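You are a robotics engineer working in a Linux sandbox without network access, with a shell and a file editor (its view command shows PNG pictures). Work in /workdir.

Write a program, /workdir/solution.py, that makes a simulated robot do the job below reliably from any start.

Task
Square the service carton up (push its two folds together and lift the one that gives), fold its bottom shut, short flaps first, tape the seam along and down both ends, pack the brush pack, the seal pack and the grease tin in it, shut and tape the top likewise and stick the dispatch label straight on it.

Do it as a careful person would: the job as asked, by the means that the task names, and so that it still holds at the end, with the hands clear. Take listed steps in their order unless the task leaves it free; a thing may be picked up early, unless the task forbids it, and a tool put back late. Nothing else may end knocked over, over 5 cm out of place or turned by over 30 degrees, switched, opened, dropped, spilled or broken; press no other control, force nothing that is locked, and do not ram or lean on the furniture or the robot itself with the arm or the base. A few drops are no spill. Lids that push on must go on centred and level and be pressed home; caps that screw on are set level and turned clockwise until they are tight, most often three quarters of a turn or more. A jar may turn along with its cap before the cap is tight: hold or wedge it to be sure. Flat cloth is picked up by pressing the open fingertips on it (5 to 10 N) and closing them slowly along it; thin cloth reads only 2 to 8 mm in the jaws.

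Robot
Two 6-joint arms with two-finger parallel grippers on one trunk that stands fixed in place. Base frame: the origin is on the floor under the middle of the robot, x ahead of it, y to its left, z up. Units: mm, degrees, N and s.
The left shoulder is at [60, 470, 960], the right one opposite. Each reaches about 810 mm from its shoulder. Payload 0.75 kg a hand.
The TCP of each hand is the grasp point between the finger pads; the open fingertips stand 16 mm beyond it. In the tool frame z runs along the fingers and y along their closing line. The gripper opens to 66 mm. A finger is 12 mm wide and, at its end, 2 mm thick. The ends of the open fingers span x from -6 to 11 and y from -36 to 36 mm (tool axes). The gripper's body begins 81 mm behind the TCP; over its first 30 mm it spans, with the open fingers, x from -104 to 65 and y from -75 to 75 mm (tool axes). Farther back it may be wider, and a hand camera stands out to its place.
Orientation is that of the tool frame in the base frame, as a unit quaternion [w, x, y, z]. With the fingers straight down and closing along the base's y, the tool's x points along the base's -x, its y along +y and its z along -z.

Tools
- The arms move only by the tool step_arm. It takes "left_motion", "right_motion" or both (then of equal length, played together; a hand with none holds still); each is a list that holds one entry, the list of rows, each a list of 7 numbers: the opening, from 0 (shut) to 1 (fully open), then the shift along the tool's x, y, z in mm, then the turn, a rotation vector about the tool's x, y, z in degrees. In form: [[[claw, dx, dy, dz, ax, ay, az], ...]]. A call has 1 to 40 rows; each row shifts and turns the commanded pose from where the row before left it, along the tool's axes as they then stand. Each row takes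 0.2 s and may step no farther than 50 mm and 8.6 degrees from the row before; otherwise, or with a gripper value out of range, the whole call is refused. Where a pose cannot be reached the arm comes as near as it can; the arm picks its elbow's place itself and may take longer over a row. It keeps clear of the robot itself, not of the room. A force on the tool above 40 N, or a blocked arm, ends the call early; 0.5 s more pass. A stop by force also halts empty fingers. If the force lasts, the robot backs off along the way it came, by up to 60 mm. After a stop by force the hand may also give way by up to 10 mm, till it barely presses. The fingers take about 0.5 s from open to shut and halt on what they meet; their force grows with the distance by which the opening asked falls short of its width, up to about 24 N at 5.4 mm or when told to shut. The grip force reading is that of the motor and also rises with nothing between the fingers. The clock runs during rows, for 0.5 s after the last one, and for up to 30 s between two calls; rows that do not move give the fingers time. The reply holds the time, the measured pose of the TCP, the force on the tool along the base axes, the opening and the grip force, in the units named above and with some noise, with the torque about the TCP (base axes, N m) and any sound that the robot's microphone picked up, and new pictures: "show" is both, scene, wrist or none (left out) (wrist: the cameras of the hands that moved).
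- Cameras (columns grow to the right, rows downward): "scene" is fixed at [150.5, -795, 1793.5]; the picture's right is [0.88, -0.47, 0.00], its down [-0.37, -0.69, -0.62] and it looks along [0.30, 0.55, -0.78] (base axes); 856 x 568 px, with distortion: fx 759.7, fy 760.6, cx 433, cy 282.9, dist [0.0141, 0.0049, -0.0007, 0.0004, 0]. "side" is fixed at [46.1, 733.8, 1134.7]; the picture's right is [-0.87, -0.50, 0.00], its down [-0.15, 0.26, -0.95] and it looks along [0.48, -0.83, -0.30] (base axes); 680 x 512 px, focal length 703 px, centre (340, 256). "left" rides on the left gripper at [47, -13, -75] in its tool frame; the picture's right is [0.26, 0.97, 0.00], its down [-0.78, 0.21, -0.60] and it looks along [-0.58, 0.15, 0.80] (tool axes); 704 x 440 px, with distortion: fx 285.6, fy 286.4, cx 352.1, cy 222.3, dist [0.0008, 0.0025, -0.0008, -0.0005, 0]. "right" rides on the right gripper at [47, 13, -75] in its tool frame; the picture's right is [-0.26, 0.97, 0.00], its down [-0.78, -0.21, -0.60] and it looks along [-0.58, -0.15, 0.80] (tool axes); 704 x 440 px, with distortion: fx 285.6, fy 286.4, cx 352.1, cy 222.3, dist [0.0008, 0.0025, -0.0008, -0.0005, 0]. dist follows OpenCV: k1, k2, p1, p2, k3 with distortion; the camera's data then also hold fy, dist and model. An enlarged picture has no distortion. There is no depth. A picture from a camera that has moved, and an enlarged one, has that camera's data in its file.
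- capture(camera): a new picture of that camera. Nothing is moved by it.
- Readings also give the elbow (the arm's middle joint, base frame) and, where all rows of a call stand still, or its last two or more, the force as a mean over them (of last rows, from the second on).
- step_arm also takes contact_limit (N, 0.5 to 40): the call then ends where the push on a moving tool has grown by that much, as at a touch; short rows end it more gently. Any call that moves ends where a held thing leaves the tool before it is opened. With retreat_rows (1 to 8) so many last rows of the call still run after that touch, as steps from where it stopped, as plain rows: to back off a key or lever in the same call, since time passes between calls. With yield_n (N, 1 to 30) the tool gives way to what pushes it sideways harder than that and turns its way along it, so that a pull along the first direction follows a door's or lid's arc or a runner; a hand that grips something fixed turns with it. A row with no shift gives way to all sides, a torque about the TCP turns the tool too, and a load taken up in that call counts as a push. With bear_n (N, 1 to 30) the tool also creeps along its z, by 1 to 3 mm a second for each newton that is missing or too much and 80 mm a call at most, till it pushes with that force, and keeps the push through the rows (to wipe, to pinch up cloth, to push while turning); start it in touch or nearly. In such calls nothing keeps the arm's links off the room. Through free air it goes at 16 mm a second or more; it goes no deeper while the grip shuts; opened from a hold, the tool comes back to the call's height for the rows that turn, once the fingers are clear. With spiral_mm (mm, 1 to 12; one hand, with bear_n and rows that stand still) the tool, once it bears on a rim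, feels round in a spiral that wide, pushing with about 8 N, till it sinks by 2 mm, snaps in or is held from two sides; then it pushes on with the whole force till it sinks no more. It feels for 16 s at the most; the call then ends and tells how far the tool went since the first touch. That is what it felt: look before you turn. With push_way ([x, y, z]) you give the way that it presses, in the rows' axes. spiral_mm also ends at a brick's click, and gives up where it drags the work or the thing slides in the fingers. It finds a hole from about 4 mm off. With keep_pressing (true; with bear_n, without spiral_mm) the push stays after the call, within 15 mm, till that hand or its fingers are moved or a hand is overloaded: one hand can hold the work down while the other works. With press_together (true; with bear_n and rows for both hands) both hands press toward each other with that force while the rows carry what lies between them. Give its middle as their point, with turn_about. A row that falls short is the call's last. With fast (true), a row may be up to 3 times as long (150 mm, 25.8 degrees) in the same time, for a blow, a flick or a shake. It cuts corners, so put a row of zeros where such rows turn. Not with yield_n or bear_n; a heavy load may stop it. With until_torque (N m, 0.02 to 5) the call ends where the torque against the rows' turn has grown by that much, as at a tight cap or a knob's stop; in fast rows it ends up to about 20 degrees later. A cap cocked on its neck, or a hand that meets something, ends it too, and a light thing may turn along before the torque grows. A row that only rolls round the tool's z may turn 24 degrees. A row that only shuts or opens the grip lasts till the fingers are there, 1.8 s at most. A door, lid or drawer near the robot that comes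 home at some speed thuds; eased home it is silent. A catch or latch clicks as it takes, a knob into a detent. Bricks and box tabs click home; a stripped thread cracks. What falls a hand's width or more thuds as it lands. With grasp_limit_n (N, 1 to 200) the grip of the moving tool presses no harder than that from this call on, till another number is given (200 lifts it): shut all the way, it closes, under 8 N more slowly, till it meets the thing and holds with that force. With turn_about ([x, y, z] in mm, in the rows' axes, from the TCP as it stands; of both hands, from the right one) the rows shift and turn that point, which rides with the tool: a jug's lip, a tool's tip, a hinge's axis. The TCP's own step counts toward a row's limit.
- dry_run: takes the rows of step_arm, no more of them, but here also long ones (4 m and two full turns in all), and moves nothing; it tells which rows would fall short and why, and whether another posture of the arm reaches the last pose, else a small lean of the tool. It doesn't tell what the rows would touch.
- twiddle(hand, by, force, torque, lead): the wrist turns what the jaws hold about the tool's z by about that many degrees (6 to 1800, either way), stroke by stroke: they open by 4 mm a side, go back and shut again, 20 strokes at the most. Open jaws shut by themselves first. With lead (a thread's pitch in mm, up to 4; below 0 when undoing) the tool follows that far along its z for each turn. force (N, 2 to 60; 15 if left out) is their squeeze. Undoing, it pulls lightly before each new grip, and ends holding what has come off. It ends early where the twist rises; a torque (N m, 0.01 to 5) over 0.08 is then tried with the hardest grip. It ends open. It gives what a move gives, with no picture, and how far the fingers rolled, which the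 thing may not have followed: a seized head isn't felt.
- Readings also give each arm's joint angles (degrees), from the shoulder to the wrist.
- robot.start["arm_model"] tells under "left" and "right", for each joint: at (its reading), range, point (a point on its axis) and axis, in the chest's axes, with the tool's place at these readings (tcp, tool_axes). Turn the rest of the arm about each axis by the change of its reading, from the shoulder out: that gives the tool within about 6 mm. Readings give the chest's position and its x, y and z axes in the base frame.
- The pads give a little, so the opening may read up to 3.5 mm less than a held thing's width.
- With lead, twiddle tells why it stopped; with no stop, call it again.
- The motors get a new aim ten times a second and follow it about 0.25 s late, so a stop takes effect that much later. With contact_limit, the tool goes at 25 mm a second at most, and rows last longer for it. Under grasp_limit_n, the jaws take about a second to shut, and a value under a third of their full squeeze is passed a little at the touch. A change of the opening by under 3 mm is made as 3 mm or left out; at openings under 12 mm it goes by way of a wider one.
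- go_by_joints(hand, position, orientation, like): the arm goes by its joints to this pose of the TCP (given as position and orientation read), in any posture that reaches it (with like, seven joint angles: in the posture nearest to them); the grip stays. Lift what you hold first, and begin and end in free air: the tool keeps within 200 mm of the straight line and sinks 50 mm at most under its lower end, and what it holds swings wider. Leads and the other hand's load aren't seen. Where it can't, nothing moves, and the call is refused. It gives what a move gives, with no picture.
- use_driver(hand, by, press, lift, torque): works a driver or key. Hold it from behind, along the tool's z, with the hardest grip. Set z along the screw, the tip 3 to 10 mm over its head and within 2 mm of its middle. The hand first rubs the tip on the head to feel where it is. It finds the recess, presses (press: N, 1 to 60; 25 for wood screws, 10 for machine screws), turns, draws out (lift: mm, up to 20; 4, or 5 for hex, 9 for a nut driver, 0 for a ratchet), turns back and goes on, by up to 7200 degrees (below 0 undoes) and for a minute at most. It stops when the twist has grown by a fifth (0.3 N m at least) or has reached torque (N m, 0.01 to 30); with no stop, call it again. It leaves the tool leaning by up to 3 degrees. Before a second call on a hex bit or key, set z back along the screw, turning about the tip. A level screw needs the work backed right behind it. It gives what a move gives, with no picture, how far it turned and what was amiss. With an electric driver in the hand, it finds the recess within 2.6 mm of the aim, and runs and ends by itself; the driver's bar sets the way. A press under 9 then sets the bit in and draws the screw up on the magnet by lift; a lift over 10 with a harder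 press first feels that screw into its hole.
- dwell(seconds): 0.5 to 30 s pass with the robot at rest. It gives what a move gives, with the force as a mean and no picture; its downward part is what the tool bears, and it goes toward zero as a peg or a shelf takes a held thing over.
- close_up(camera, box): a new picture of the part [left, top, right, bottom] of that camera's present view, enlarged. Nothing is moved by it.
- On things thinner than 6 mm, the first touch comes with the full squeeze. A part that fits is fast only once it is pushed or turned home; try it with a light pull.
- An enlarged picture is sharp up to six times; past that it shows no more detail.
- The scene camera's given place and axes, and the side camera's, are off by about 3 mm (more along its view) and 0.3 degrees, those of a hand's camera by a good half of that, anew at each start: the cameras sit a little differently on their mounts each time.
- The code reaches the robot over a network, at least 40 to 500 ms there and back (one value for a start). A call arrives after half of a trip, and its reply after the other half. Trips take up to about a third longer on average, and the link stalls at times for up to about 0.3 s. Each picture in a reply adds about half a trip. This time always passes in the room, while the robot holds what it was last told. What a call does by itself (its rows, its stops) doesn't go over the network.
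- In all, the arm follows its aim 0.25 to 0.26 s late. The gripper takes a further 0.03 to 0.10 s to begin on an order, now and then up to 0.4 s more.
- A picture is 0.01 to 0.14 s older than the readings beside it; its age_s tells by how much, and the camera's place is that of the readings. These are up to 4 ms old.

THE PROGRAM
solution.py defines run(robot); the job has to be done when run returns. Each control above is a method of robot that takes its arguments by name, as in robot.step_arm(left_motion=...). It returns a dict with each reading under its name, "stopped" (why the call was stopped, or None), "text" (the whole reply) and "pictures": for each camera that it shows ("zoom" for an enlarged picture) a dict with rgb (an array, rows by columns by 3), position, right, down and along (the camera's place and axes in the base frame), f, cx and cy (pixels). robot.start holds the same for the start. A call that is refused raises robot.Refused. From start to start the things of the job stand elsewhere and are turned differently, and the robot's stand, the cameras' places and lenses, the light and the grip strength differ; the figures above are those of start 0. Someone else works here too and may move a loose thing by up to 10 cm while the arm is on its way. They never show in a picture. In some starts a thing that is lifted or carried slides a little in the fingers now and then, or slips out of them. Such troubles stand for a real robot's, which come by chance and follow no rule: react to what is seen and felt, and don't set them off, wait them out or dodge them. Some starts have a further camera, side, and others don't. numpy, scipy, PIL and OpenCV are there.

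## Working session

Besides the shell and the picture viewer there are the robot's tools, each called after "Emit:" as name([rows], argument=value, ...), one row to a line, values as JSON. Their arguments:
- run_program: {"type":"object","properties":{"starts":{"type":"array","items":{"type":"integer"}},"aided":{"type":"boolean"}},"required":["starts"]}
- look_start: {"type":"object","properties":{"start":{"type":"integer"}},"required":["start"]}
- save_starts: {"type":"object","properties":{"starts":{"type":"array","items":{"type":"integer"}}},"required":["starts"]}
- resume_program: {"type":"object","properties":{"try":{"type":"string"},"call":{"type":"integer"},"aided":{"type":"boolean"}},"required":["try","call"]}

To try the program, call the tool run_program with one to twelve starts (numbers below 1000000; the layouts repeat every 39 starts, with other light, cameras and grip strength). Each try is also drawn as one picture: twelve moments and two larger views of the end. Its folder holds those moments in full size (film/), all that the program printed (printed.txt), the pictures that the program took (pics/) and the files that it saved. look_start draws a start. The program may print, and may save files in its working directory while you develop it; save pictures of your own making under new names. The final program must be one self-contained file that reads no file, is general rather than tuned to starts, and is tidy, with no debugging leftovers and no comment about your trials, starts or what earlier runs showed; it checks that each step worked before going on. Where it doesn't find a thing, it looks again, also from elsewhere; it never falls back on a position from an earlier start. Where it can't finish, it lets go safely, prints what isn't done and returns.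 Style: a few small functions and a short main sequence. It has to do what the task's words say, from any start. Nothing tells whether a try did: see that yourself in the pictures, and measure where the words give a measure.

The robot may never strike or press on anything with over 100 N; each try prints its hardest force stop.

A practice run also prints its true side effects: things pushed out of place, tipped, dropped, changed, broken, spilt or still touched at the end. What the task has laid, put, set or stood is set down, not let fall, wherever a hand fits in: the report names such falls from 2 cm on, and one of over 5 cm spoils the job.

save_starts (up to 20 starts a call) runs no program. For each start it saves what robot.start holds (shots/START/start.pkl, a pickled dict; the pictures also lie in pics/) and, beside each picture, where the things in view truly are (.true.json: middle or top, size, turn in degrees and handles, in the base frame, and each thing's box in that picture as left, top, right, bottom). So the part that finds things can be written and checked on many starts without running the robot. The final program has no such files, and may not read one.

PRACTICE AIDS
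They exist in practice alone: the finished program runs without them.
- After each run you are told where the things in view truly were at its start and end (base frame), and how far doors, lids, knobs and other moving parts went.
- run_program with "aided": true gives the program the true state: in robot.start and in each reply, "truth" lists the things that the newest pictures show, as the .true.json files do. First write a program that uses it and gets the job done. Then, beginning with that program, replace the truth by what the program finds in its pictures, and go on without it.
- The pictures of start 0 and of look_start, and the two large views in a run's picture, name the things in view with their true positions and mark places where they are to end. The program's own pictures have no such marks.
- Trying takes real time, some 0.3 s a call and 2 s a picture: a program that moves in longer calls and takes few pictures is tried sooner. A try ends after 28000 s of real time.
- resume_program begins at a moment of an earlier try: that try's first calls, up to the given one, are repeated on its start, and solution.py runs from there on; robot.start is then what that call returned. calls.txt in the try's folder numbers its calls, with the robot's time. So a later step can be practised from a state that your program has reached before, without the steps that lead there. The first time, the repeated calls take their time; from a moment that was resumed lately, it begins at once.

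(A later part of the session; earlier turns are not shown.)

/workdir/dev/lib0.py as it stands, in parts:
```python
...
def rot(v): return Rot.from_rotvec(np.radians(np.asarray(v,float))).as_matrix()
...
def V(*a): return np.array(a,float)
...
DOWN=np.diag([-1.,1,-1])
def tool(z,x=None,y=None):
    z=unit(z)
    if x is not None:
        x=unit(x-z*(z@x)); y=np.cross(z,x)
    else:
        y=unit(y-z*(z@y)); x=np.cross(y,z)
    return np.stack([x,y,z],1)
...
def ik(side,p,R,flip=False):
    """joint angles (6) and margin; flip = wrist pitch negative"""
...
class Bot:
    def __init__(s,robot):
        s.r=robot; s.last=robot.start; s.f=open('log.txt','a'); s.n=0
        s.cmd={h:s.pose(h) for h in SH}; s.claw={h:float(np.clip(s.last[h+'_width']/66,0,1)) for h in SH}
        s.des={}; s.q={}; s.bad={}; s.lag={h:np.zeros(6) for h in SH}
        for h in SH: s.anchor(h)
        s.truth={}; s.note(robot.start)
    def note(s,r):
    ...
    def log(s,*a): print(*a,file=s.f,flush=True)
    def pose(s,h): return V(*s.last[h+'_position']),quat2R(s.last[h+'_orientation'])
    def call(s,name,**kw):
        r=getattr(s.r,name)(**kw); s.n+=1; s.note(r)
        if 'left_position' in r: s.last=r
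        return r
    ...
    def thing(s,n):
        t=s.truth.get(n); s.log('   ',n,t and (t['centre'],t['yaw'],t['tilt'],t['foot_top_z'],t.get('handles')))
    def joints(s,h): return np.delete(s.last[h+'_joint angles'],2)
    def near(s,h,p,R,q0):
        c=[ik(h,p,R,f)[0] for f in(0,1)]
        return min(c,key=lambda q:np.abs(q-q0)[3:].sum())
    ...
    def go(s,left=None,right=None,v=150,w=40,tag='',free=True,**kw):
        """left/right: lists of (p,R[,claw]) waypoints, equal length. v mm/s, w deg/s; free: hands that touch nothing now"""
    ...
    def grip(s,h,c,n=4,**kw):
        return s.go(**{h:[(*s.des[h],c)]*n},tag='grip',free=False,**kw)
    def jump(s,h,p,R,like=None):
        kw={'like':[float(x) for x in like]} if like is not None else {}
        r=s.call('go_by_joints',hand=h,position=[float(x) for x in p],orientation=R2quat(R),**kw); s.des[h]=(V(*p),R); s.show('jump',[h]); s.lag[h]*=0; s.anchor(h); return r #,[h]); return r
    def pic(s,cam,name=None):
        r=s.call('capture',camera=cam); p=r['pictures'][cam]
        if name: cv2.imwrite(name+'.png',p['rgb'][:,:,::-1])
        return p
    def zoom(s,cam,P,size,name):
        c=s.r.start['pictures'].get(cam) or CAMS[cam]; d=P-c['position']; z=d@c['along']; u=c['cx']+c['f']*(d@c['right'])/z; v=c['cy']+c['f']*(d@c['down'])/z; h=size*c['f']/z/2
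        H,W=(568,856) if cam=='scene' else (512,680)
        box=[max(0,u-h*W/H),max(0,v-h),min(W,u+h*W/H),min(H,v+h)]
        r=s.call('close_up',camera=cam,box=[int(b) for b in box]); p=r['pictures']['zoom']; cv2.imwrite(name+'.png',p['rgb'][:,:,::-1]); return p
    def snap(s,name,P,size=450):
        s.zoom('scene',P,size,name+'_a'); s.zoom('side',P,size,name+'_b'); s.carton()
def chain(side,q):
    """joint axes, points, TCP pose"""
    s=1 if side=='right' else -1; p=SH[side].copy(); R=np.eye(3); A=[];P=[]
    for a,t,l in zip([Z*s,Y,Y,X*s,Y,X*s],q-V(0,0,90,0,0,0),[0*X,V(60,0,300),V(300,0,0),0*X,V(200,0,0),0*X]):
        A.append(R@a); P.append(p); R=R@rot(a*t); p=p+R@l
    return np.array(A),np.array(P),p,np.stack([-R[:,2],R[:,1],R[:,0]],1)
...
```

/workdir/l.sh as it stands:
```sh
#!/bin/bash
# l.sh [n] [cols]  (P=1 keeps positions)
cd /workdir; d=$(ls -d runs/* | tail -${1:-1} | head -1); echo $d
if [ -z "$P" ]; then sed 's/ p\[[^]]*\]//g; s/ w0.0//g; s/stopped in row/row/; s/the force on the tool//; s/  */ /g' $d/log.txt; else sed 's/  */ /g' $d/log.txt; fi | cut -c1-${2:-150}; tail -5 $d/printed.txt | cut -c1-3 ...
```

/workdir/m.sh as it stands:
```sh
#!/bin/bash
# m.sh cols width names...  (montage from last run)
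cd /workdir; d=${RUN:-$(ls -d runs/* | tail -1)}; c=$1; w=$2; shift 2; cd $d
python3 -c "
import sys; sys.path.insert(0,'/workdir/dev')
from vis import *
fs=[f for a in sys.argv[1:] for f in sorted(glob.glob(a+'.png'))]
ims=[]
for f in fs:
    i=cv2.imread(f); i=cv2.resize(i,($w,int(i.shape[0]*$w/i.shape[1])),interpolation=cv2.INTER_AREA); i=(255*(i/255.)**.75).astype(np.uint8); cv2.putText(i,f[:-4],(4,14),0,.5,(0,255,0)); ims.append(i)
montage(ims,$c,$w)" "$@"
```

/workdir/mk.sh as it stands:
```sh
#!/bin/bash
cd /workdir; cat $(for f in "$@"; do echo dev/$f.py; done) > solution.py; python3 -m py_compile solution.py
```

Emit:
run_program(starts=[1], aided=true)

```text
start 1: the program ran to its end; ended at 61 s after 26 calls; force stops 0; side effects: none; picture: runs/018_start1/film.png
truly, at the start (base frame, mm): service carton middle [435.0, -66.0, 742.0], turned -100.0 degrees; brush pack middle [335.0, 120.0, 755.0], turned 16.0 degrees; service carton inside top [391.0, -59.0, 818.0], turned -100.0 degrees; seal pack middle [433.0, 399.0, 753.0], turned -142.0 degrees; grease tin middle [553.0, 334.0, 757.0], turned 23.0 degrees; dispatch label middle [525.0, 218.0, 815.0], turned -91.0 degrees; label feeder middle [551.0, 217.0, 777.0], turned -91.0 degrees; service carton front bottom flap middle [348.0, -51.0, 742.0], turned to 0.0 degrees (shut 90.0, open 0.0); service carton back bottom flap middle [322.0, -199.0, 751.0], turned to 0.0 degrees (shut 90.0, open 0.0); service carton left bottom flap middle [358.0, -17.0, 748.0], turned to 0.0 degrees (shut 90.0, open 0.0); service carton back wall middle [410.0, -214.0, 751.0], turned to 178.0 degrees (shut 90.0, open 0.0); service carton left wall middle [441.0, -32.0, 748.0], turned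 to 2.0 degrees (shut 90.0, open 0.0); service carton right bottom flap middle [320.0, -234.0, 744.0], turned to -0.0 degrees (shut 90.0, open 0.0); service carton right wall middle [404.0, -249.0, 744.0], turned to 2.0 degrees (shut 90.0, open 0.0); service carton front top flap middle [523.0, -81.0, 742.0], turned to 0.0 degrees (shut 90.0, open 0.0); service carton left top flap middle [525.0, -46.0, 748.0], turned to 0.0 degrees (shut 90.0, open 0.0)
truly, at the end (base frame, mm): service carton middle [425.0, -107.0, 742.0], turned -102.0 degrees; brush pack middle [335.0, 120.0, 755.0], turned 16.0 degrees; service carton inside top [381.0, -98.0, 818.0], turned -102.0 degrees; seal pack middle [433.0, 399.0, 753.0], turned -142.0 degrees; grease tin middle [553.0, 334.0, 757.0], turned 23.0 degrees; dispatch label middle [525.0, 218.0, 815.0], turned -91.0 degrees; service carton left wall middle [433.0, -67.0, 774.0], turned to 22.2 degrees (shut 90.0, open 0.0); service carton left bottom flap middle [350.0, -49.0, 774.0], turned to -0.0 degrees (shut 90.0, open 0.0); service carton left top flap middle [516.0, -84.0, 774.0], turned to 0.0 degrees (shut 90.0, open 0.0); service carton front bottom flap middle [338.0, -89.0, 742.0], turned to 0.5 degrees (shut 90.0, open 0.0); service carton back wall middle [396.0, -243.0, 802.0], turned to 157.8 degrees (shut 90.0, open 0.0); service carton right wall middle [387.0, -284.0, 770.0], turned to 22.2 degrees (shut 90.0, open 0.0); service carton back bottom flap middle [309.0, -225.0, 802.0], turned to 0.0 degrees (shut 90.0, open 0.0); service carton front top flap middle [512.0, -126.0, 742.0], turned to 1.0 degrees (shut 90.0, open 0.0); service carton back top flap middle [483.0, -261.0, 802.0], turned to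 0.0 degrees (shut 90.0, open 0.0); service carton right bottom flap middle [304.0, -266.0, 770.0], turned to -0.0 degrees (shut 90.0, open 0.0)
truly, parts that move: service carton front bottom flap turns from 90 (shut) to 0 (open) degrees: 0 at the start, 0 to 0.5 on the way, 0.5 at the end; service carton back bottom flap turns from 90 (shut) to 0 (open) degrees: 0 at the start, 0 to 0 on the way, 0 at the end; service carton left bottom flap turns from 90 (shut) to 0 (open) degrees: 0 at the start, 0 to 0 on the way, -0 at the end; service carton back wall turns from 90 (shut) to 0 (open) degrees: 178 at the start, 105.3 to 178 on the way, 157.8 at the end; service carton left wall turns from 90 (shut) to 0 (open) degrees: 2 at the start, 2 to 74.7 on the way, 22.2 at the end; service carton right bottom flap turns from 90 (shut) to 0 (open) degrees: -0 at the start, -0 to -0 on the way, -0 at the end; service carton right wall turns from 90 (shut) to 0 (open) degrees: 2 at the start, 2 to 74.7 on the way, 22.2 at the end; service carton front top flap turns from 90 (shut) to 0 (open) degrees: 0 at the start, 0 to 1 on the way, 1 at the end
```

```bash
cd /workdir; ./l.sh | tail -n +15; ./m.sh 3 520 's*_?' 't_?'
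```

```text
 [435.0, -100.0, 744.0] 1 [2.0, 2.0, 178.0]
#12 t23 L e[ 9.7 13.6 0.9] r0.6 F[-13.6 26.9 11.5] R e[ -0.5 -12.3 -3.6] r1.4 F[ 3.3 -15.6 -5.3]
 [435.0, -100.0, 744.0] 1 [9.5, 9.5, 170.5]
#13 20 t25 L e[8.6 6.4 1.2] r1.0 F[ 7.4 -0.2 1.9] R e[ 0.3 -7.3 -2.4] r0.8 F[ -2.8 -12. -4. ]
 [435.0, -100.0, 744.0] 1 [19.7, 19.7, 160.3]
#14 30 t26 L e[8.3 4.7 1.5] r0.9 F[ 7.9 -2.3 -0.2] R e[-0.1 -5.2 -1.7] r0.8 F[-2. -6.9 -3.5]
 [434.0, -100.0, 744.0] 1 [29.6, 29.6, 150.4]
 c[434.0, -100.0, 744.0] y-99.0 t1 BBF=0 FBF=0 LBF=0 RBF=-0 BTF=0 LTF=0 RTF=0 BW=150 LW=30 RW=30
#17 45 t28 L e[7.8 4.2 1.5] r0.9 F[ 7.9 -2.3 -1.2] R e[-0.4 -4.9 -1. ] r1.0 F[-0.7 -5.3 -4. ]
 [433.0, -99.0, 744.0] 1 [44.3, 44.3, 135.7]
#18 60 t30 L e[7.5 4.7 2. ] r1.0 F[ 6.1 -0.8 1.2] R e[ 1.1 -6. 0.7] r0.7 F[-4.6 -8.9 4.6]
 [433.0, -99.0, 744.0] 1 [59.0, 59.0, 121.0]
#19 75 t32 L e[7.3 4.6 2.4] r1.0 F[4.7 0.2 3.2] R e[ 3.3 -5.4 3. ] r1.2 F[-4. -8.3 8.4]
 [433.0, -99.0, 745.0] 1 [74.5, 74.5, 105.5]
 c[433.0, -99.0, 745.0] y-100.0 t1 BBF=0 FBF=0 LBF=0 RBF=-0 BTF=0 LTF=0 RTF=0 BW=105 LW=75 RW=75
#22 t35 R e[-3.1 -1.3 -2.3] r0.9 F[ 6.5 3.4 -0.9]
 [425.0, -107.0, 742.0] 0 [22.2, 157.8, 22.2]
 [425.0, -107.0, 742.0] 0 [22.2, 157.8, 22.2]
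 [425.0, -107.0, 742.0] 0 [22.2, 157.8, 22.2]
 c[425.0, -107.0, 742.0] y-102.0 t0 BBF=0 FBF=0 LBF=-0 RBF=-0 BTF=0 FTF=1 LTF=0 BW=158 LW=22 RW=22
```

View /tmp/m.png

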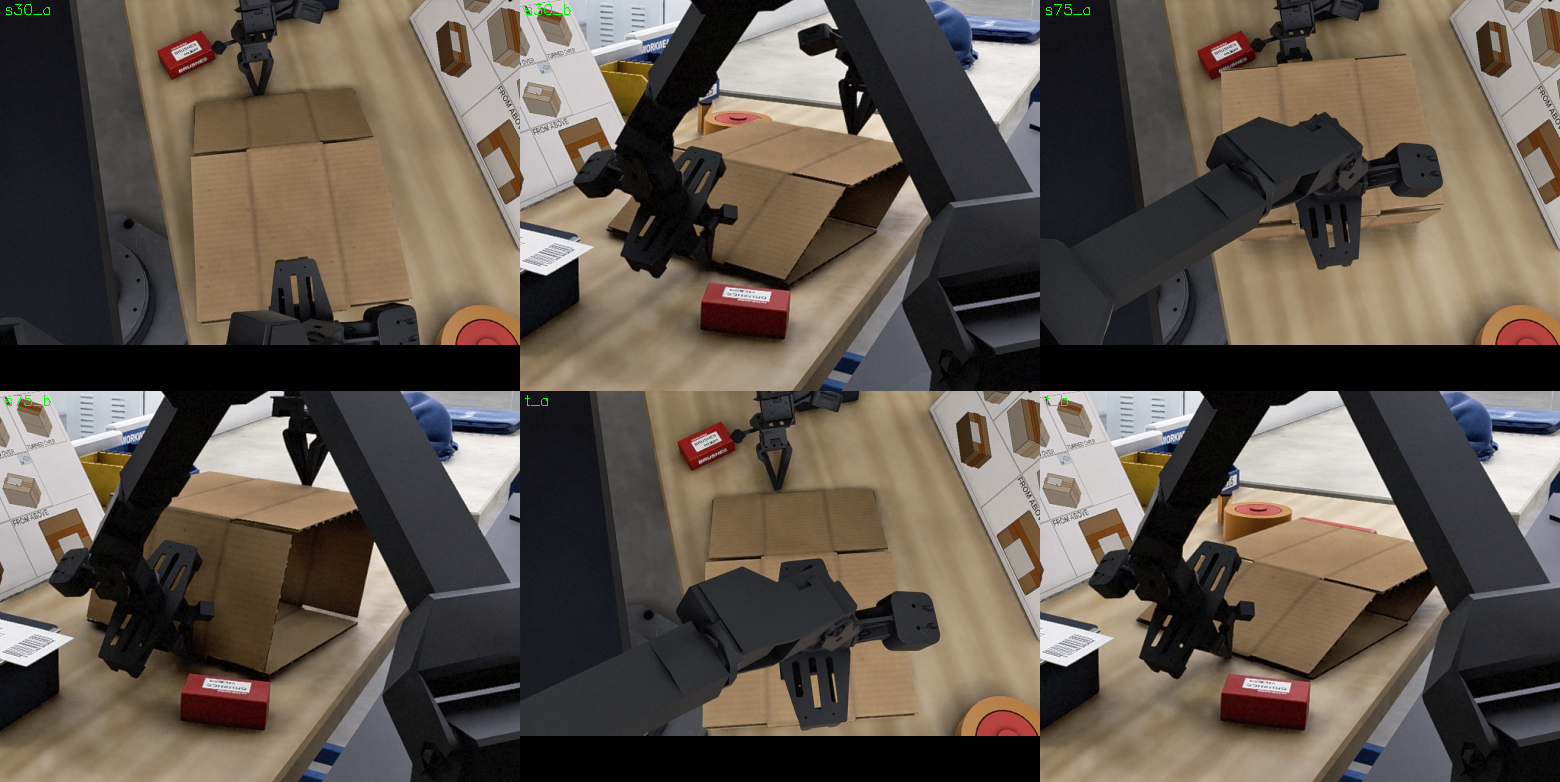

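```bash
cd /workdir
cat > dev/g1.py <<'E'
def tip(p,R,y=0): return (p-R@V(2,y,16),R)
ROLLER=V(141.5,-50.5,0)
def run(robot):
    b=Bot(robot)
    b.go(right=(V(400,-430,1000),DOWN,1)); b.pic('right','a0'); g=b.truth['red tape gun']; b.thing('red tape gun')
    G=rot([0,0,g['yaw']]); o=V(*g['centre'][:2],769); R=tool(-Z,x=-G@X); grip=V(-48,-17.5,-7)
    p=o+G@grip
    b.go(right=[(p+80*Z,R,.8),(p,R,.8)],v=100); b.grip('right',0,5); b.thing('red tape gun')
    p1,R1=b.pose('right'); b.go(right=(p1+100*Z,R1),v=60); b.pic('right','a1'); b.thing('red tape gun'); b.snap('a2',o+100*Z,400)
    def gun(P,az,gam):
        a=rot([0,0,az])@X; G=rot(-a*gam)@np.stack([-Z,np.cross(a,Z),-a],1)
        return P+G@(grip-ROLLER),tool(-G@Z,x=-G@X)
    az=60; d=rot([0,0,az+90])@X; P=V(470,-240,764)
    b.go(right=(V(430,-430,1080),R1))
    b.go(right=[(V(450,-350,1100),rot([0,0,az-90])@DOWN),(V(450,-300,1100),gun(P,az,-90)[1]),gun(P+90*Z,az,0)])
    b.pic('right','b1'); b.thing('red tape gun'); b.snap('b2',P+150*Z,450)
E
./mk.sh lib0 g1; python3 dev/mock.py 1; grep -c . /tmp/mock/log.txt
```

```text
   !! limit right [ 19.5 -20.8 134.5 -21.9 -12.6 -33.8]  @#11  t23 R p[ 505.9 -250.6 102
19
```

```bash
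cd /workdir; sed -i 's/gun(P,az,-90)\[1\]/gun(P,az,90)[1]/' dev/g1.py; ./mk.sh lib0 g1; python3 dev/mock.py 1; python3 - <<'E'
import sys; sys.path.insert(0,'dev')
from lib0 import *
for az in (20,45,60,90):
  a=rot([0,0,az])@X
  for gam in(90,45,0,-30):
    G=rot(-a*gam)@np.stack([-Z,np.cross(a,Z),-a],1); p=V(420,-200,900)+G@(V(-48,-17.5,-7)-V(141.5,-50.5,0)); R=tool(-G@Z,x=-G@X)
    print(az,gam,ik('right',p,R)[0],ik('right',p,R,1)[0][3:])
E
```

```text
no limits
20 90 [  73.4   34.5  108.8 -120.7   69.1 -120.9] [ 59.3 -69.1  59.1]
20 45 [  65.4    9.   120.2 -121.9   57.1  -86.1] [ 58.1 -57.1  93.9]
20 0 [  42.3   -8.7  134.6 -145.    41.5  -27.7] [ 35.  -41.5 152.3]
20 -30 [  21.8   -5.6  141.9 -177.6   46.3   28.3] [   2.4  -46.3 -151.7]
45 90 [  71.5   23.1  135.5 -151.8   71.   -99.9] [ 28.2 -71.   80.1]
45 45 [  55.6   -4.   137.4 -164.8   44.4  -56. ] [ 15.2 -44.4 124. ]
45 0 [ 24.1  -6.3 132.  146.8  40.7  26.4] [ -33.2  -40.7 -153.6]
45 -30 [  8.5   6.5 126.2 132.5  53.8  62.8] [ -47.5  -53.8 -117.2]
60 90 [  63.3   18.6  148.2 -176.6   76.8  -90.8] [  3.4 -76.8  89.2]
60 45 [ 43.3  -8.6 142.5 156.7  46.4 -28.4] [-23.3 -46.4 151.6]
60 0 [ 16.5  -0.4 125.1 120.9  53.4  44.8] [ -59.1  -53.4 -135.2]
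60 -30 [  6.3  15.3 113.  114.5  62.3  75.6] [ -65.5  -62.3 -104.4]
90 90 [ 24.3  16.8 155.  114.1  86.6 -82.5] [-65.9 -86.6  97.5]
90 45 [ 17.2  -3.3 136.6 102.   77.6   0.4] [ -78.   -77.6 -179.6]
90 0 [ 11.1  15.3 103.3  95.4  80.3  60.9] [ -84.6  -80.3 -119.1]
90 -30 [ 9.1 34.1 81.  93.9 81.8 94.6] [-86.1 -81.8 -85.4]
```

```bash
cd /workdir; python3 - <<'E'
s=open('dev/lib0.py').read()
s=s.replace("    def jump(s,","""    def swing(s,h,p,R,flip=False,**kw):
        q0=s.near(h,*s.pose(h),s.joints(h)); q1=ik(h,p,R,flip)[0]; n=int(np.abs(q1-q0).max()/4)+1
        return s.go(**{h:[chain(h,q0+(q1-q0)*i/n)[2:] for i in range(1,n+1)]},**{'v':250,**kw})
    def jump(s,""")
s=s.replace("c=s.r.start['pictures'].get(cam) or CAMS[cam]","c=s.cam(cam)")
s=s.replace("    def zoom(s,","""    def cam(s,cam):
        if cam not in s.cams: s.cams[cam]=s.r.start.get('pictures',{}).get(cam) or s.pic(cam)
        return s.cams[cam]
    def zoom(s,""").replace("s.truth={}; s.note","s.cams={}; s.truth={}; s.note")
open('dev/lib0.py','w').write(s)
s=open('dev/g1.py').read()
a=s.index("    b.go(right=[(V(450,-350"); e=s.index("    b.pic('right','b1')")
s=s[:a]+"    b.swing('right',*gun(P+120*Z,az,0))\n"+s[e:]
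open('dev/g1.py','w').write(s)
E
./mk.sh lib0 g1; python3 dev/mock.py 1
```

```text
no limits
```

Emit:
run_program(starts=[1], aided=true)

```text
start 1: the program ran to its end; ended at 21 s after 13 calls; force stops 0; side effects: sk gun is still touched; sk gun does not stay where it was left; picture: runs/019_start1/film.png
truly, at the start (base frame, mm): service carton middle [435.0, -66.0, 742.0], turned -100.0 degrees; brush pack middle [335.0, 120.0, 755.0], turned 16.0 degrees; service carton inside top [391.0, -59.0, 818.0], turned -100.0 degrees; seal pack middle [433.0, 399.0, 753.0], turned -142.0 degrees; grease tin middle [553.0, 334.0, 757.0], turned 23.0 degrees; dispatch label middle [525.0, 218.0, 815.0], turned -91.0 degrees; label feeder middle [551.0, 217.0, 777.0], turned -91.0 degrees; service carton front bottom flap middle [348.0, -51.0, 742.0], turned to 0.0 degrees (shut 90.0, open 0.0); service carton back bottom flap middle [322.0, -199.0, 751.0], turned to 0.0 degrees (shut 90.0, open 0.0); service carton left bottom flap middle [358.0, -17.0, 748.0], turned to 0.0 degrees (shut 90.0, open 0.0); service carton back wall middle [410.0, -214.0, 751.0], turned to 178.0 degrees (shut 90.0, open 0.0); service carton left wall middle [441.0, -32.0, 748.0], turned to 2.0 degrees (shut 90.0, open 0.0); service carton right bottom flap middle [320.0, -234.0, 744.0], turned to -0.0 degrees (shut 90.0, open 0.0); service carton right wall middle [404.0, -249.0, 744.0], turned to 2.0 degrees (shut 90.0, open 0.0); service carton front top flap middle [523.0, -81.0, 742.0], turned to 0.0 degrees (shut 90.0, open 0.0); service carton left top flap middle [525.0, -46.0, 748.0], turned to 0.0 degrees (shut 90.0, open 0.0)
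truly, at the end (base frame, mm): service carton middle [435.0, -66.0, 742.0], turned -100.0 degrees; brush pack middle [335.0, 120.0, 755.0], turned 16.0 degrees; service carton inside top [391.0, -59.0, 818.0], turned -100.0 degrees; seal pack middle [433.0, 399.0, 753.0], turned -142.0 degrees; grease tin middle [553.0, 334.0, 757.0], turned 23.0 degrees; dispatch label middle [525.0, 218.0, 815.0], turned -91.0 degrees; red tape gun middle [526.0, -258.0, 1028.0], turned 64.0 degrees; label feeder middle [551.0, 217.0, 777.0], turned -91.0 degrees; service carton back top flap middle [497.0, -229.0, 751.0], turned to 0.0 degrees (shut 90.0, open 0.0); service carton back wall middle [410.0, -214.0, 751.0], turned to 178.0 degrees (shut 90.0, open 0.0); service carton right wall middle [404.0, -249.0, 744.0], turned to 2.0 degrees (shut 90.0, open 0.0); service carton left bottom flap middle [358.0, -17.0, 748.0], turned to 0.0 degrees (shut 90.0, open 0.0); service carton left wall middle [441.0, -32.0, 748.0], turned to 2.0 degrees (shut 90.0, open 0.0); service carton front top flap middle [523.0, -81.0, 742.0], turned to 0.0 degrees (shut 90.0, open 0.0); service carton back bottom flap middle [322.0, -199.0, 751.0], turned to 0.0 degrees (shut 90.0, open 0.0); service carton right bottom flap middle [320.0, -234.0, 744.0], turned to -0.0 degrees (shut 90.0, open 0.0)
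truly, parts that move: service carton front bottom flap turns from 90 (shut) to 0 (open) degrees: 0 at the start, 0 to 0 on the way, 0 at the end; service carton back bottom flap turns from 90 (shut) to 0 (open) degrees: 0 at the start, 0 to 0 on the way, 0 at the end; service carton left bottom flap turns from 90 (shut) to 0 (open) degrees: 0 at the start, 0 to 0 on the way, 0 at the end; service carton back wall turns from 90 (shut) to 0 (open) degrees: 178 at the start, 178 to 178 on the way, 178 at the end; service carton left wall turns from 90 (shut) to 0 (open) degrees: 2 at the start, 2 to 2 on the way, 2 at the end; service carton right bottom flap turns from 90 (shut) to 0 (open) degrees: -0 at the start, -0 to -0 on the way, -0 at the end; service carton right wall turns from 90 (shut) to 0 (open) degrees: 2 at the start, 2 to 2 on the way, 2 at the end; service carton front top flap turns from 90 (shut) to 0 (open) degrees: 0 at the start, 0 to 0 on the way, 0 at the end
```

```bash
cd /workdir; ./l.sh 1 200; ./m.sh 3 560 'a1' 'a2*' 'b1' 'b2*'
```

```text
runs/019_start1
#1 t3 R e[-1.6 0.2 -1.8] r0.9 F[-1.6 0.7 -4.7] w66.1
 red tape gun ([550.0, -436.0, 769.0], -9.0, 0, [740.0, 798.0], [[455.0, -439.0, 769.0]])
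#3 t7 R e[-0.5 -0.3 -1. ] r0.3 F[2.6 0.3 2.7] w52.9
#4 grip t9 R e[-1.4 -0.2 -3.5] r0.5 F[-4.8 0.7 4.9] w22.0
 red tape gun ([549.0, -437.0, 769.0], -9.0, 0, [740.0, 798.0], [[454.0, -440.0, 769.0]])
#5 t11 R e[-0.8 -1.4 -6. ] r1.1 F[-0.2 0. -8.6] w21.8
 red tape gun ([550.0, -438.0, 835.0], -10.0, 29, [731.0, 938.0], [[467.0, -441.0, 881.0]])
 c[435.0, -66.0, 742.0] y-100.0 t0 BBF=0 LBF=0 RBF=-0 BTF=0 RTF=-0 BW=178 RW=2
#9 t14 R e[-3.4 1.1 0.1] r0.3 F[ 0.5 -0.6 -8.7] w22.0
#10 t20 R e[-1.7 1. 0.5] r1.1 F[ 0.4 -0.9 -0.3] w21.8
 red tape gun ([526.0, -258.0, 1028.0], 64.0, 111, [872.0, 1183.0], [[496.0, -279.0, 1115.0]])
 c[435.0, -66.0, 742.0] y-100.0 t0 BBF=0 LBF=0 BTF=0 FTF=0 RTF=-0 BW=178 LW=2 RW=2
```

View /tmp/m.png

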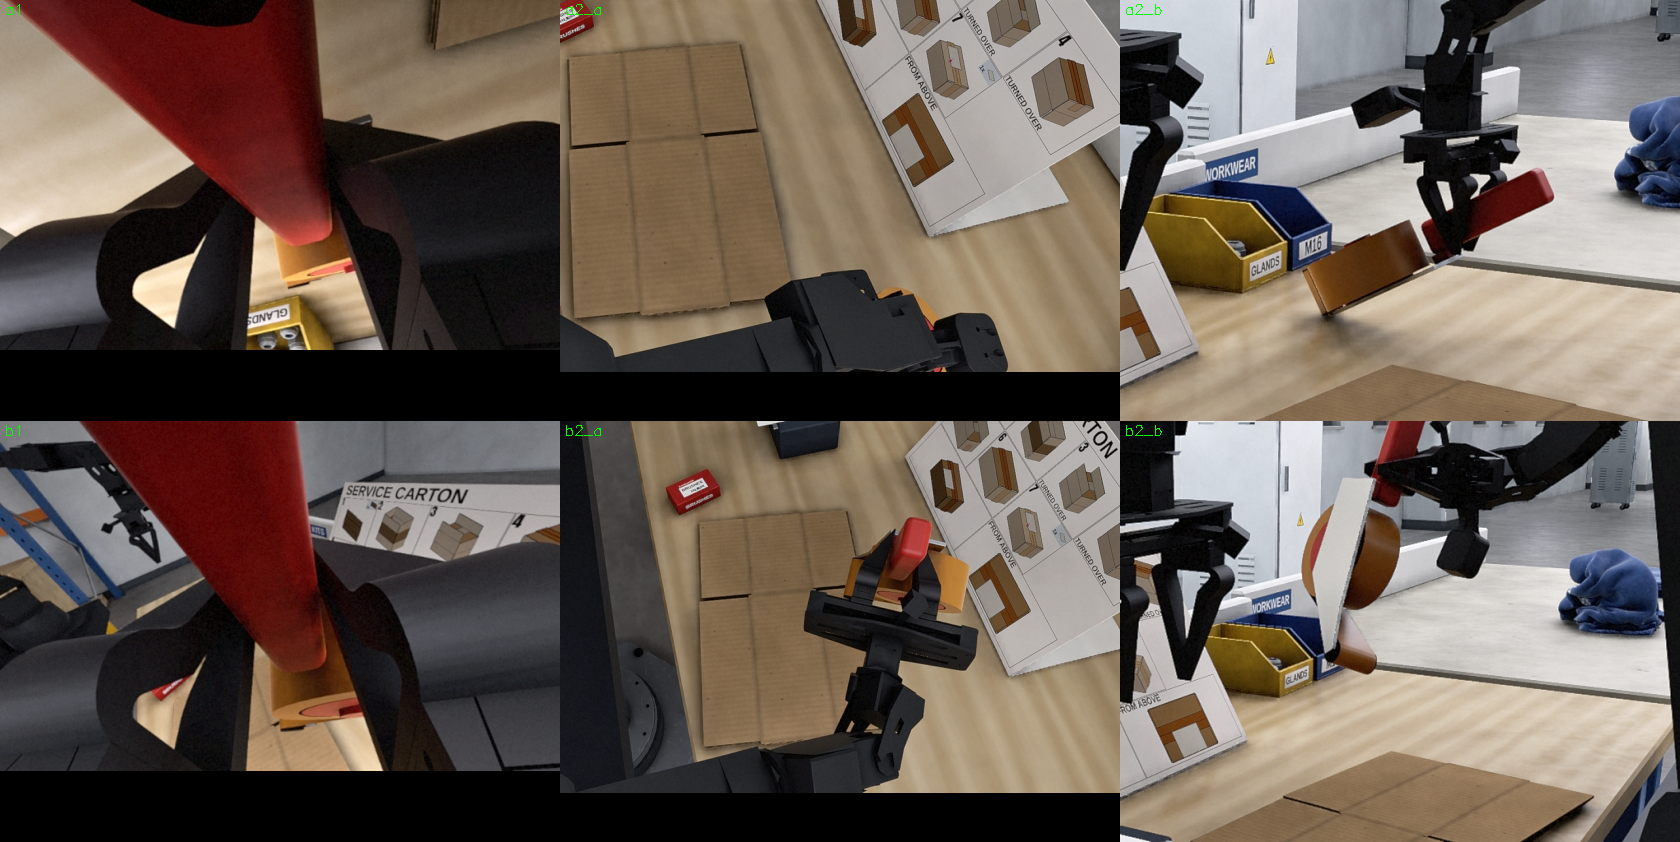

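```bash
cd /workdir
RUN=runs/005_start0 ./m.sh 3 600 'h[1-6]'
```

```text
(no output)
```

View /tmp/m.png

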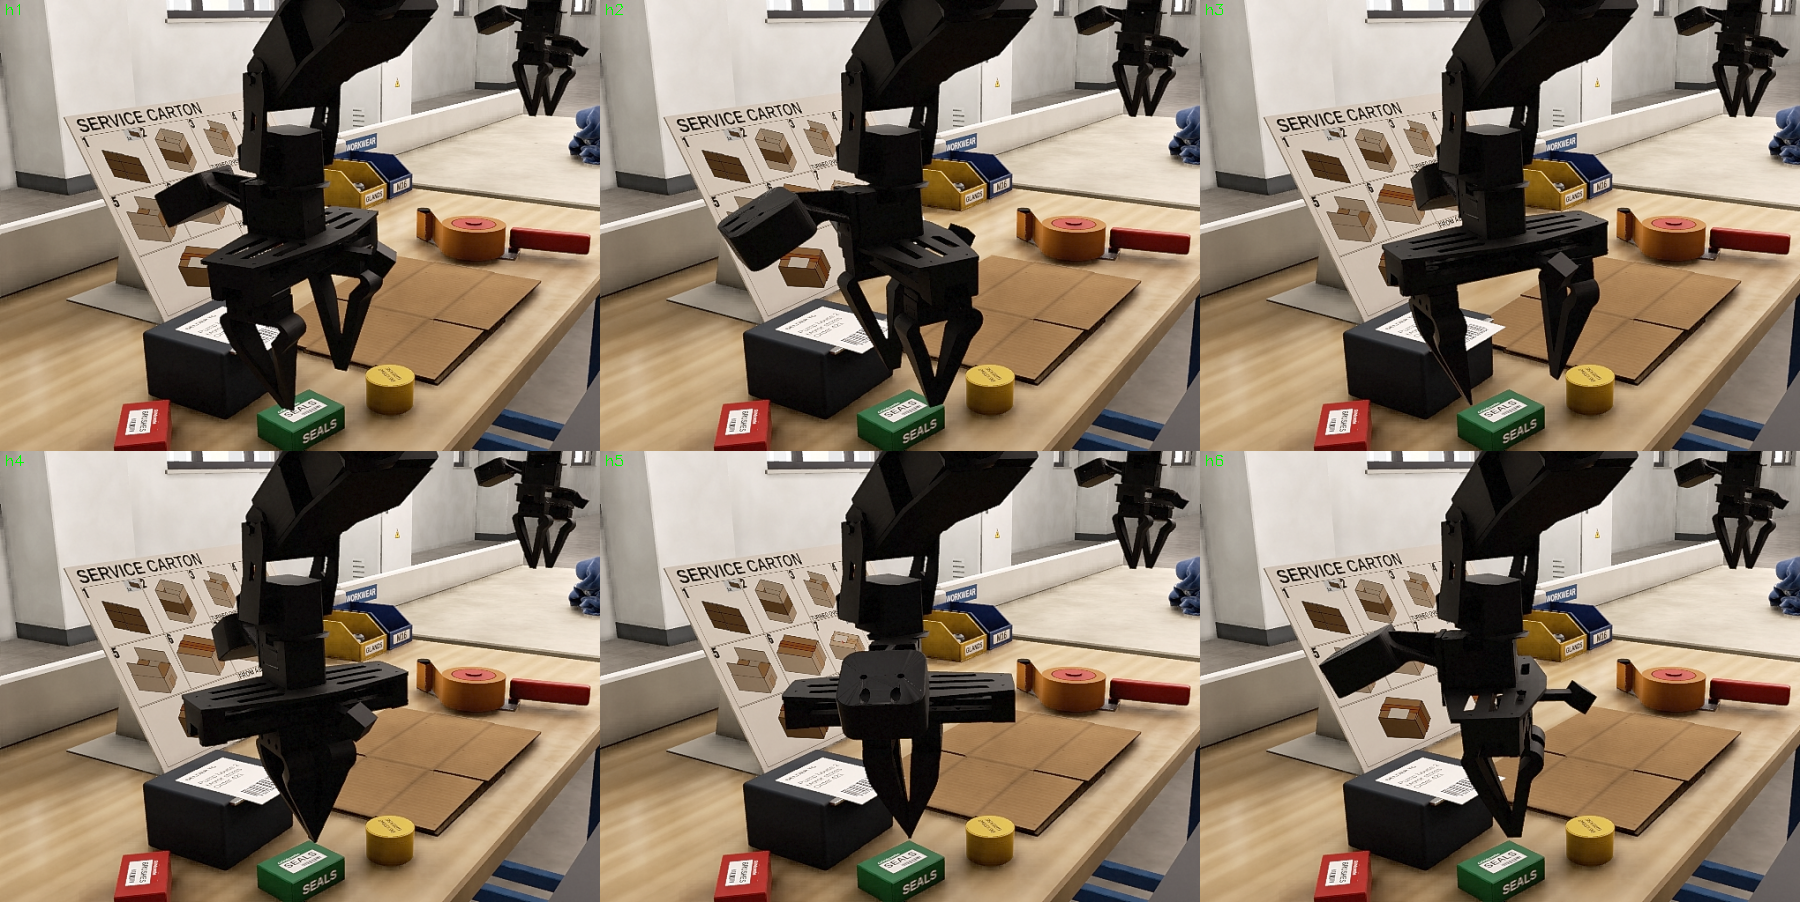

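```bash
cd /workdir; cat > dev/g1.py <<'E'
def run(robot):
    b=Bot(robot)
    b.go(right=(V(400,-430,1000),DOWN,1)); b.pic('right')
    for k,(x,z,t) in enumerate([(-38,1,0),(-38,8,0),(-38,-4,0),(-38,2,20),(-38,2,28),(-38,-6,28)]):
        g=b.truth['red tape gun']; G=rot([0,0,g['yaw']]); o=V(*g['centre'][:2],769); R=rot(G@Y*-t)@tool(-Z,x=-G@X); p=o+G@V(x,-17.5,z)
        b.go(right=(p+70*Z,R,.65),v=100); b.go(right=(p,R),v=60); b.grip('right',0,5); b.pic('right'); b.log('case',x,z,t,b.truth['red tape gun']['tilt'],b.last['right_grasp_force'])
        p1,R1=b.pose('right'); b.go(right=(p1+70*Z,R1),v=60); b.call('dwell',seconds=4); b.pic('right'); b.thing('red tape gun'); b.zoom('side',o+60*Z,260,f'a{k}')
        b.go(right=(p1+2*Z,R1),v=60); b.grip('right',.65,3); b.go(right=(p+70*Z,R),v=100); b.pic('right')
E
./mk.sh lib0 g1; python3 dev/mock.py 1
```

```text
no limits
```

Emit:
run_program(starts=[1], aided=true)

```text
start 1: the program ran to its end; ended at 104 s after 74 calls; force stops 0; side effects: none; picture: runs/020_start1/film.png
truly, at the start (base frame, mm): service carton middle [435.0, -66.0, 742.0], turned -100.0 degrees; brush pack middle [335.0, 120.0, 755.0], turned 16.0 degrees; service carton inside top [391.0, -59.0, 818.0], turned -100.0 degrees; seal pack middle [433.0, 399.0, 753.0], turned -142.0 degrees; grease tin middle [553.0, 334.0, 757.0], turned 23.0 degrees; dispatch label middle [525.0, 218.0, 815.0], turned -91.0 degrees; label feeder middle [551.0, 217.0, 777.0], turned -91.0 degrees; service carton front bottom flap middle [348.0, -51.0, 742.0], turned to 0.0 degrees (shut 90.0, open 0.0); service carton back bottom flap middle [322.0, -199.0, 751.0], turned to 0.0 degrees (shut 90.0, open 0.0); service carton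 left bottom flap middle [358.0, -17.0, 748.0], turned to 0.0 degrees (shut 90.0, open 0.0); service carton back wall middle [410.0, -214.0, 751.0], turned to 178.0 degrees (shut 90.0, open 0.0); service carton left wall middle [441.0, -32.0, 748.0], turned to 2.0 degrees (shut 90.0, open 0.0); service carton right bottom flap middle [320.0, -234.0, 744.0], turned to -0.0 degrees (shut 90.0, open 0.0); service carton right wall middle [404.0, -249.0, 744.0], turned to 2.0 degrees (shut 90.0, open 0.0); service carton front top flap middle [523.0, -81.0, 742.0], turned to 0.0 degrees (shut 90.0, open 0.0); service carton left top flap middle [525.0, -46.0, 748.0], turned to 0.0 degrees (shut 90.0, open 0.0)
truly, at the end (base frame, mm): service carton middle [435.0, -66.0, 742.0], turned -100.0 degrees; brush pack middle [335.0, 120.0, 755.0], turned 16.0 degrees; service carton inside top [391.0, -59.0, 818.0], turned -100.0 degrees; seal pack middle [433.0, 399.0, 753.0], turned -142.0 degrees; grease tin middle [553.0, 334.0, 757.0], turned 23.0 degrees; dispatch label middle [525.0, 218.0, 815.0], turned -91.0 degrees; red tape gun middle [559.0, -478.0, 769.0], turned -9.0 degrees; label feeder middle [551.0, 217.0, 777.0], turned -91.0 degrees; service carton right top flap middle [488.0, -263.0, 744.0], turned to -0.0 degrees (shut 90.0, open 0.0); service carton back top flap middle [497.0, -229.0, 751.0], turned to 0.0 degrees (shut 90.0, open 0.0); service carton right wall middle [404.0, -249.0, 744.0], turned to 2.0 degrees (shut 90.0, open 0.0); service carton back wall middle [410.0, -214.0, 751.0], turned to 178.0 degrees (shut 90.0, open 0.0); cable gland middle [815.0, -578.0, 761.0], turned -80.0 degrees; service carton right bottom flap middle [320.0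, -234.0, 744.0], turned to -0.0 degrees (shut 90.0, open 0.0); service carton back bottom flap middle [322.0, -199.0, 751.0], turned to 0.0 degrees (shut 90.0, open 0.0); cable gland middle [835.0, -624.0, 761.0], turned -53.0 degrees
truly, parts that move: service carton front bottom flap turns from 90 (shut) to 0 (open) degrees: 0 at the start, 0 to 0 on the way, 0 at the end; service carton back bottom flap turns from 90 (shut) to 0 (open) degrees: 0 at the start, 0 to 0 on the way, 0 at the end; service carton left bottom flap turns from 90 (shut) to 0 (open) degrees: 0 at the start, 0 to 0 on the way, 0 at the end; service carton back wall turns from 90 (shut) to 0 (open) degrees: 178 at the start, 178 to 178 on the way, 178 at the end; service carton left wall turns from 90 (shut) to 0 (open) degrees: 2 at the start, 2 to 2 on the way, 2 at the end; service carton right bottom flap turns from 90 (shut) to 0 (open) degrees: -0 at the start, -0 to -0 on the way, -0 at the end; service carton right wall turns from 90 (shut) to 0 (open) degrees: 2 at the start, 2 to 2 on the way, 2 at the end; service carton front top flap turns from 90 (shut) to 0 (open) degrees: 0 at the start, 0 to 0 on the way, 0 at the end
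```

```bash
cd /workdir; ./l.sh 1 200 | grep -E "case|gun|grip.*w2|STOP"; ./m.sh 3 500 'a?'
```

```text
#5 grip t9 R e[-0.6 -0.6 -1. ] r0.3 F[ 1.5 -0.6 6.5] w22.0
case -38 1 0 0 22.4
 red tape gun ([549.0, -437.0, 817.0], -10.0, 20, [737.0, 898.0], [[459.0, -440.0, 849.0]])
#17 grip t26 R e[-0.1 -0.2 1.9] r0.4 F[-0.2 -1.5 6.8] w22.0
case -38 8 0 0 21.5
 red tape gun ([547.0, -442.0, 819.0], -9.0, 20, [737.0, 901.0], [[457.0, -445.0, 851.0]])
#29 grip t42 R e[-4.8 -1.1 -4.2] r0.9 F[2.8 1.3 5.6] w22.0
case -38 -4 0 0 22.1
 red tape gun ([555.0, -451.0, 817.0], -10.0, 20, [738.0, 896.0], [[465.0, -453.0, 848.0]])
#41 grip t59 R e[ 0.3 -0.8 0.7] r0.5 F[0.9 1. 5.2] w22.1
case -38 2 20 0 22.0
 red tape gun ([556.0, -455.0, 820.0], -12.0, 21, [737.0, 902.0], [[467.0, -454.0, 852.0]])
#53 grip t76 R e[1.5 0.1 1.8] r1.2 F[ 2.1 -0.6 3.8] w22.0
case -38 2 28 0 21.9
 red tape gun ([553.0, -465.0, 821.0], -12.0, 16, [751.0, 891.0], [[461.0, -463.0, 847.0]])
#65 grip t92 R e[3.1 2. 0.6] r0.8 F[-6.6 -0.4 4.1] w22.1
case -38 -6 28 0 22.0
 red tape gun ([553.0, -473.0, 823.0], -11.0, 11, [765.0, 881.0], [[460.0, -472.0, 840.0]])
```

View /tmp/m.png

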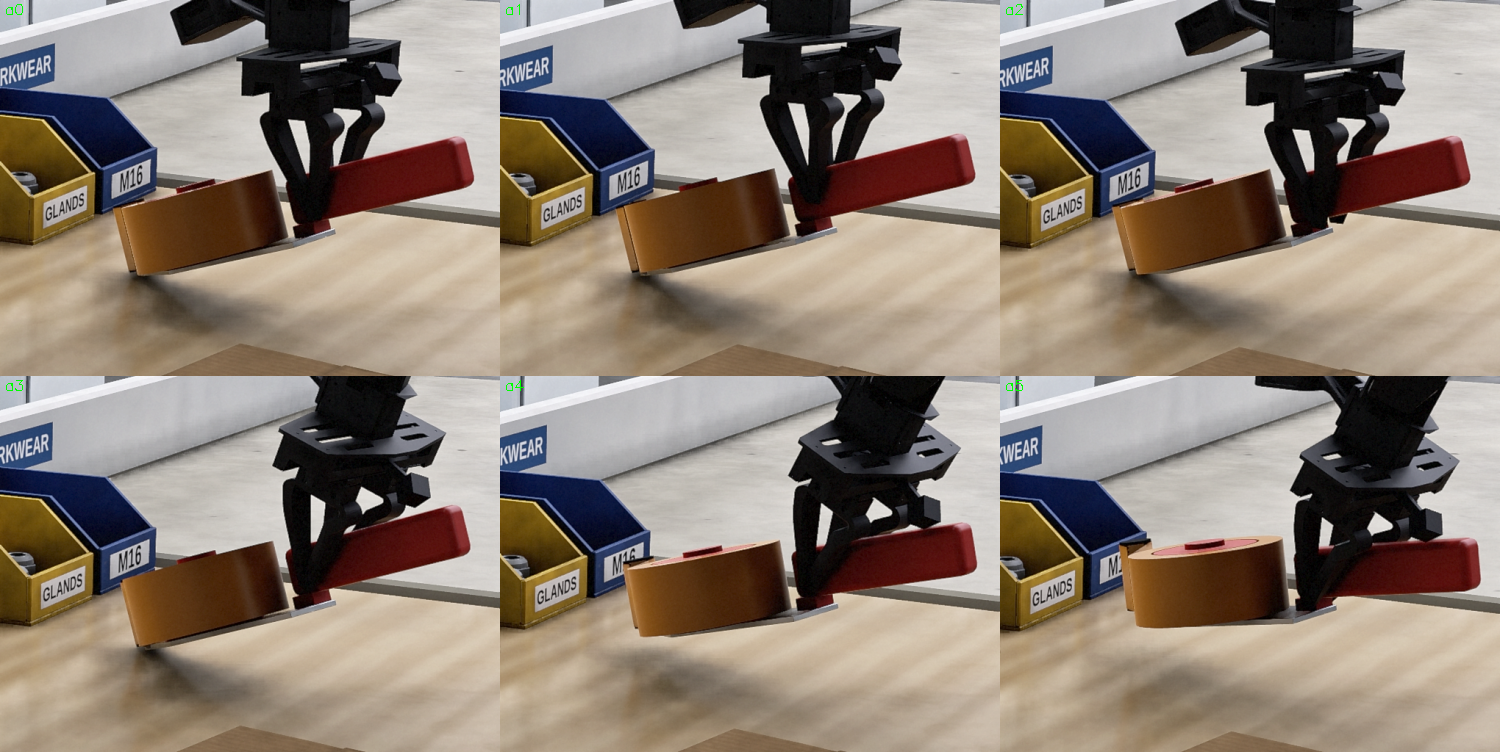

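```bash
cd /workdir
cat > dev/g1.py <<'E'
def tip(p,R,y=0): return (p-R@V(2,y,16),R)
ROLLER=V(141.5,-50.5,0); GRIP=V(-40,-17.5,-5)
def REL(t): return rot(Y*-t)@tool(-Z,x=-X)
def gun(P,az,gam):
    a=rot([0,0,az])@X; G=rot(-a*gam)@np.stack([-Z,np.cross(a,Z),-a],1)
    return P+G@(GRIP-ROLLER),G@REL(40)
def getgun(b):
    b.go(right=(V(400,-430,1000),DOWN,1)); b.pic('right')
    g=b.truth['red tape gun']; G=rot([0,0,g['yaw']]); o=V(*g['centre'][:2],769); R=G@REL(35); p=o+G@GRIP
    b.go(right=(p+70*Z,R,.65),v=100); b.go(right=(p,R),v=60); b.grip('right',0,5)
    b.go(right=[(p+80*Z,R),(V(430,-430,1050),R)],v=100); b.pic('right'); b.thing('red tape gun')
def run(robot):
    b=Bot(robot); c=b.truth['carton']; u=rot([0,0,c['yaw']])@X; n=np.cross(Z,u); o=V(*c['centre'][:2],0)-110*u
    RL=tool(V(.3,-.5,-1),x=-X); Q=o+50*u
    b.go(left=(*tip(Q+800*Z,RL),0)); b.go(left=tip(Q+735*Z,RL),v=25,contact_limit=10); b.go(left=(b.pose('left')[0]-3*Z,RL),free=False)
    getgun(b); az=60; d=rot([0,0,az+90])@X; P=V(480,-270,764)
    b.swing('right',*gun(P+100*Z,az,10))
    def look(n): b.snap(n,P+60*d+40*Z,300); b.thing('red tape gun')
    b.go(right=gun(P+25*Z,az,0)); look('a')
    b.go(right=gun(P-15*Z,az,0),v=25,contact_limit=5); P[2]=b.pose('right')[0][2]-gun(P*0,az,0)[0][2]; b.log(P); look('b')
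    b.go(right=gun(P+60*d-2*Z,az,0),v=40,free=False); look('c')
    b.go(right=gun(P+120*d-2*Z,az,20),v=40,free=False); look('d')
    b.go(right=gun(P+120*d+60*Z,az,0),v=40,free=False); look('e')
    b.go(right=gun(P+140*d+90*Z,az,-60),v=40,free=False); look('f')
    b.log([ (k,t) for k,t in b.truth.items() if 'tape' in k])
E
./mk.sh lib0 g1; python3 dev/mock.py 1
```

```text
   !! limit right [  7.   17.1 123.3 -58.3  10.7  71.1]  @#6  t12 R p[ 499.8 -444.4  818
   !! limit right [ 43.7  -3.7 140.8 178.7  10.  -24.3]  @#21  t36 R p[ 346.9 -189.5  92
```

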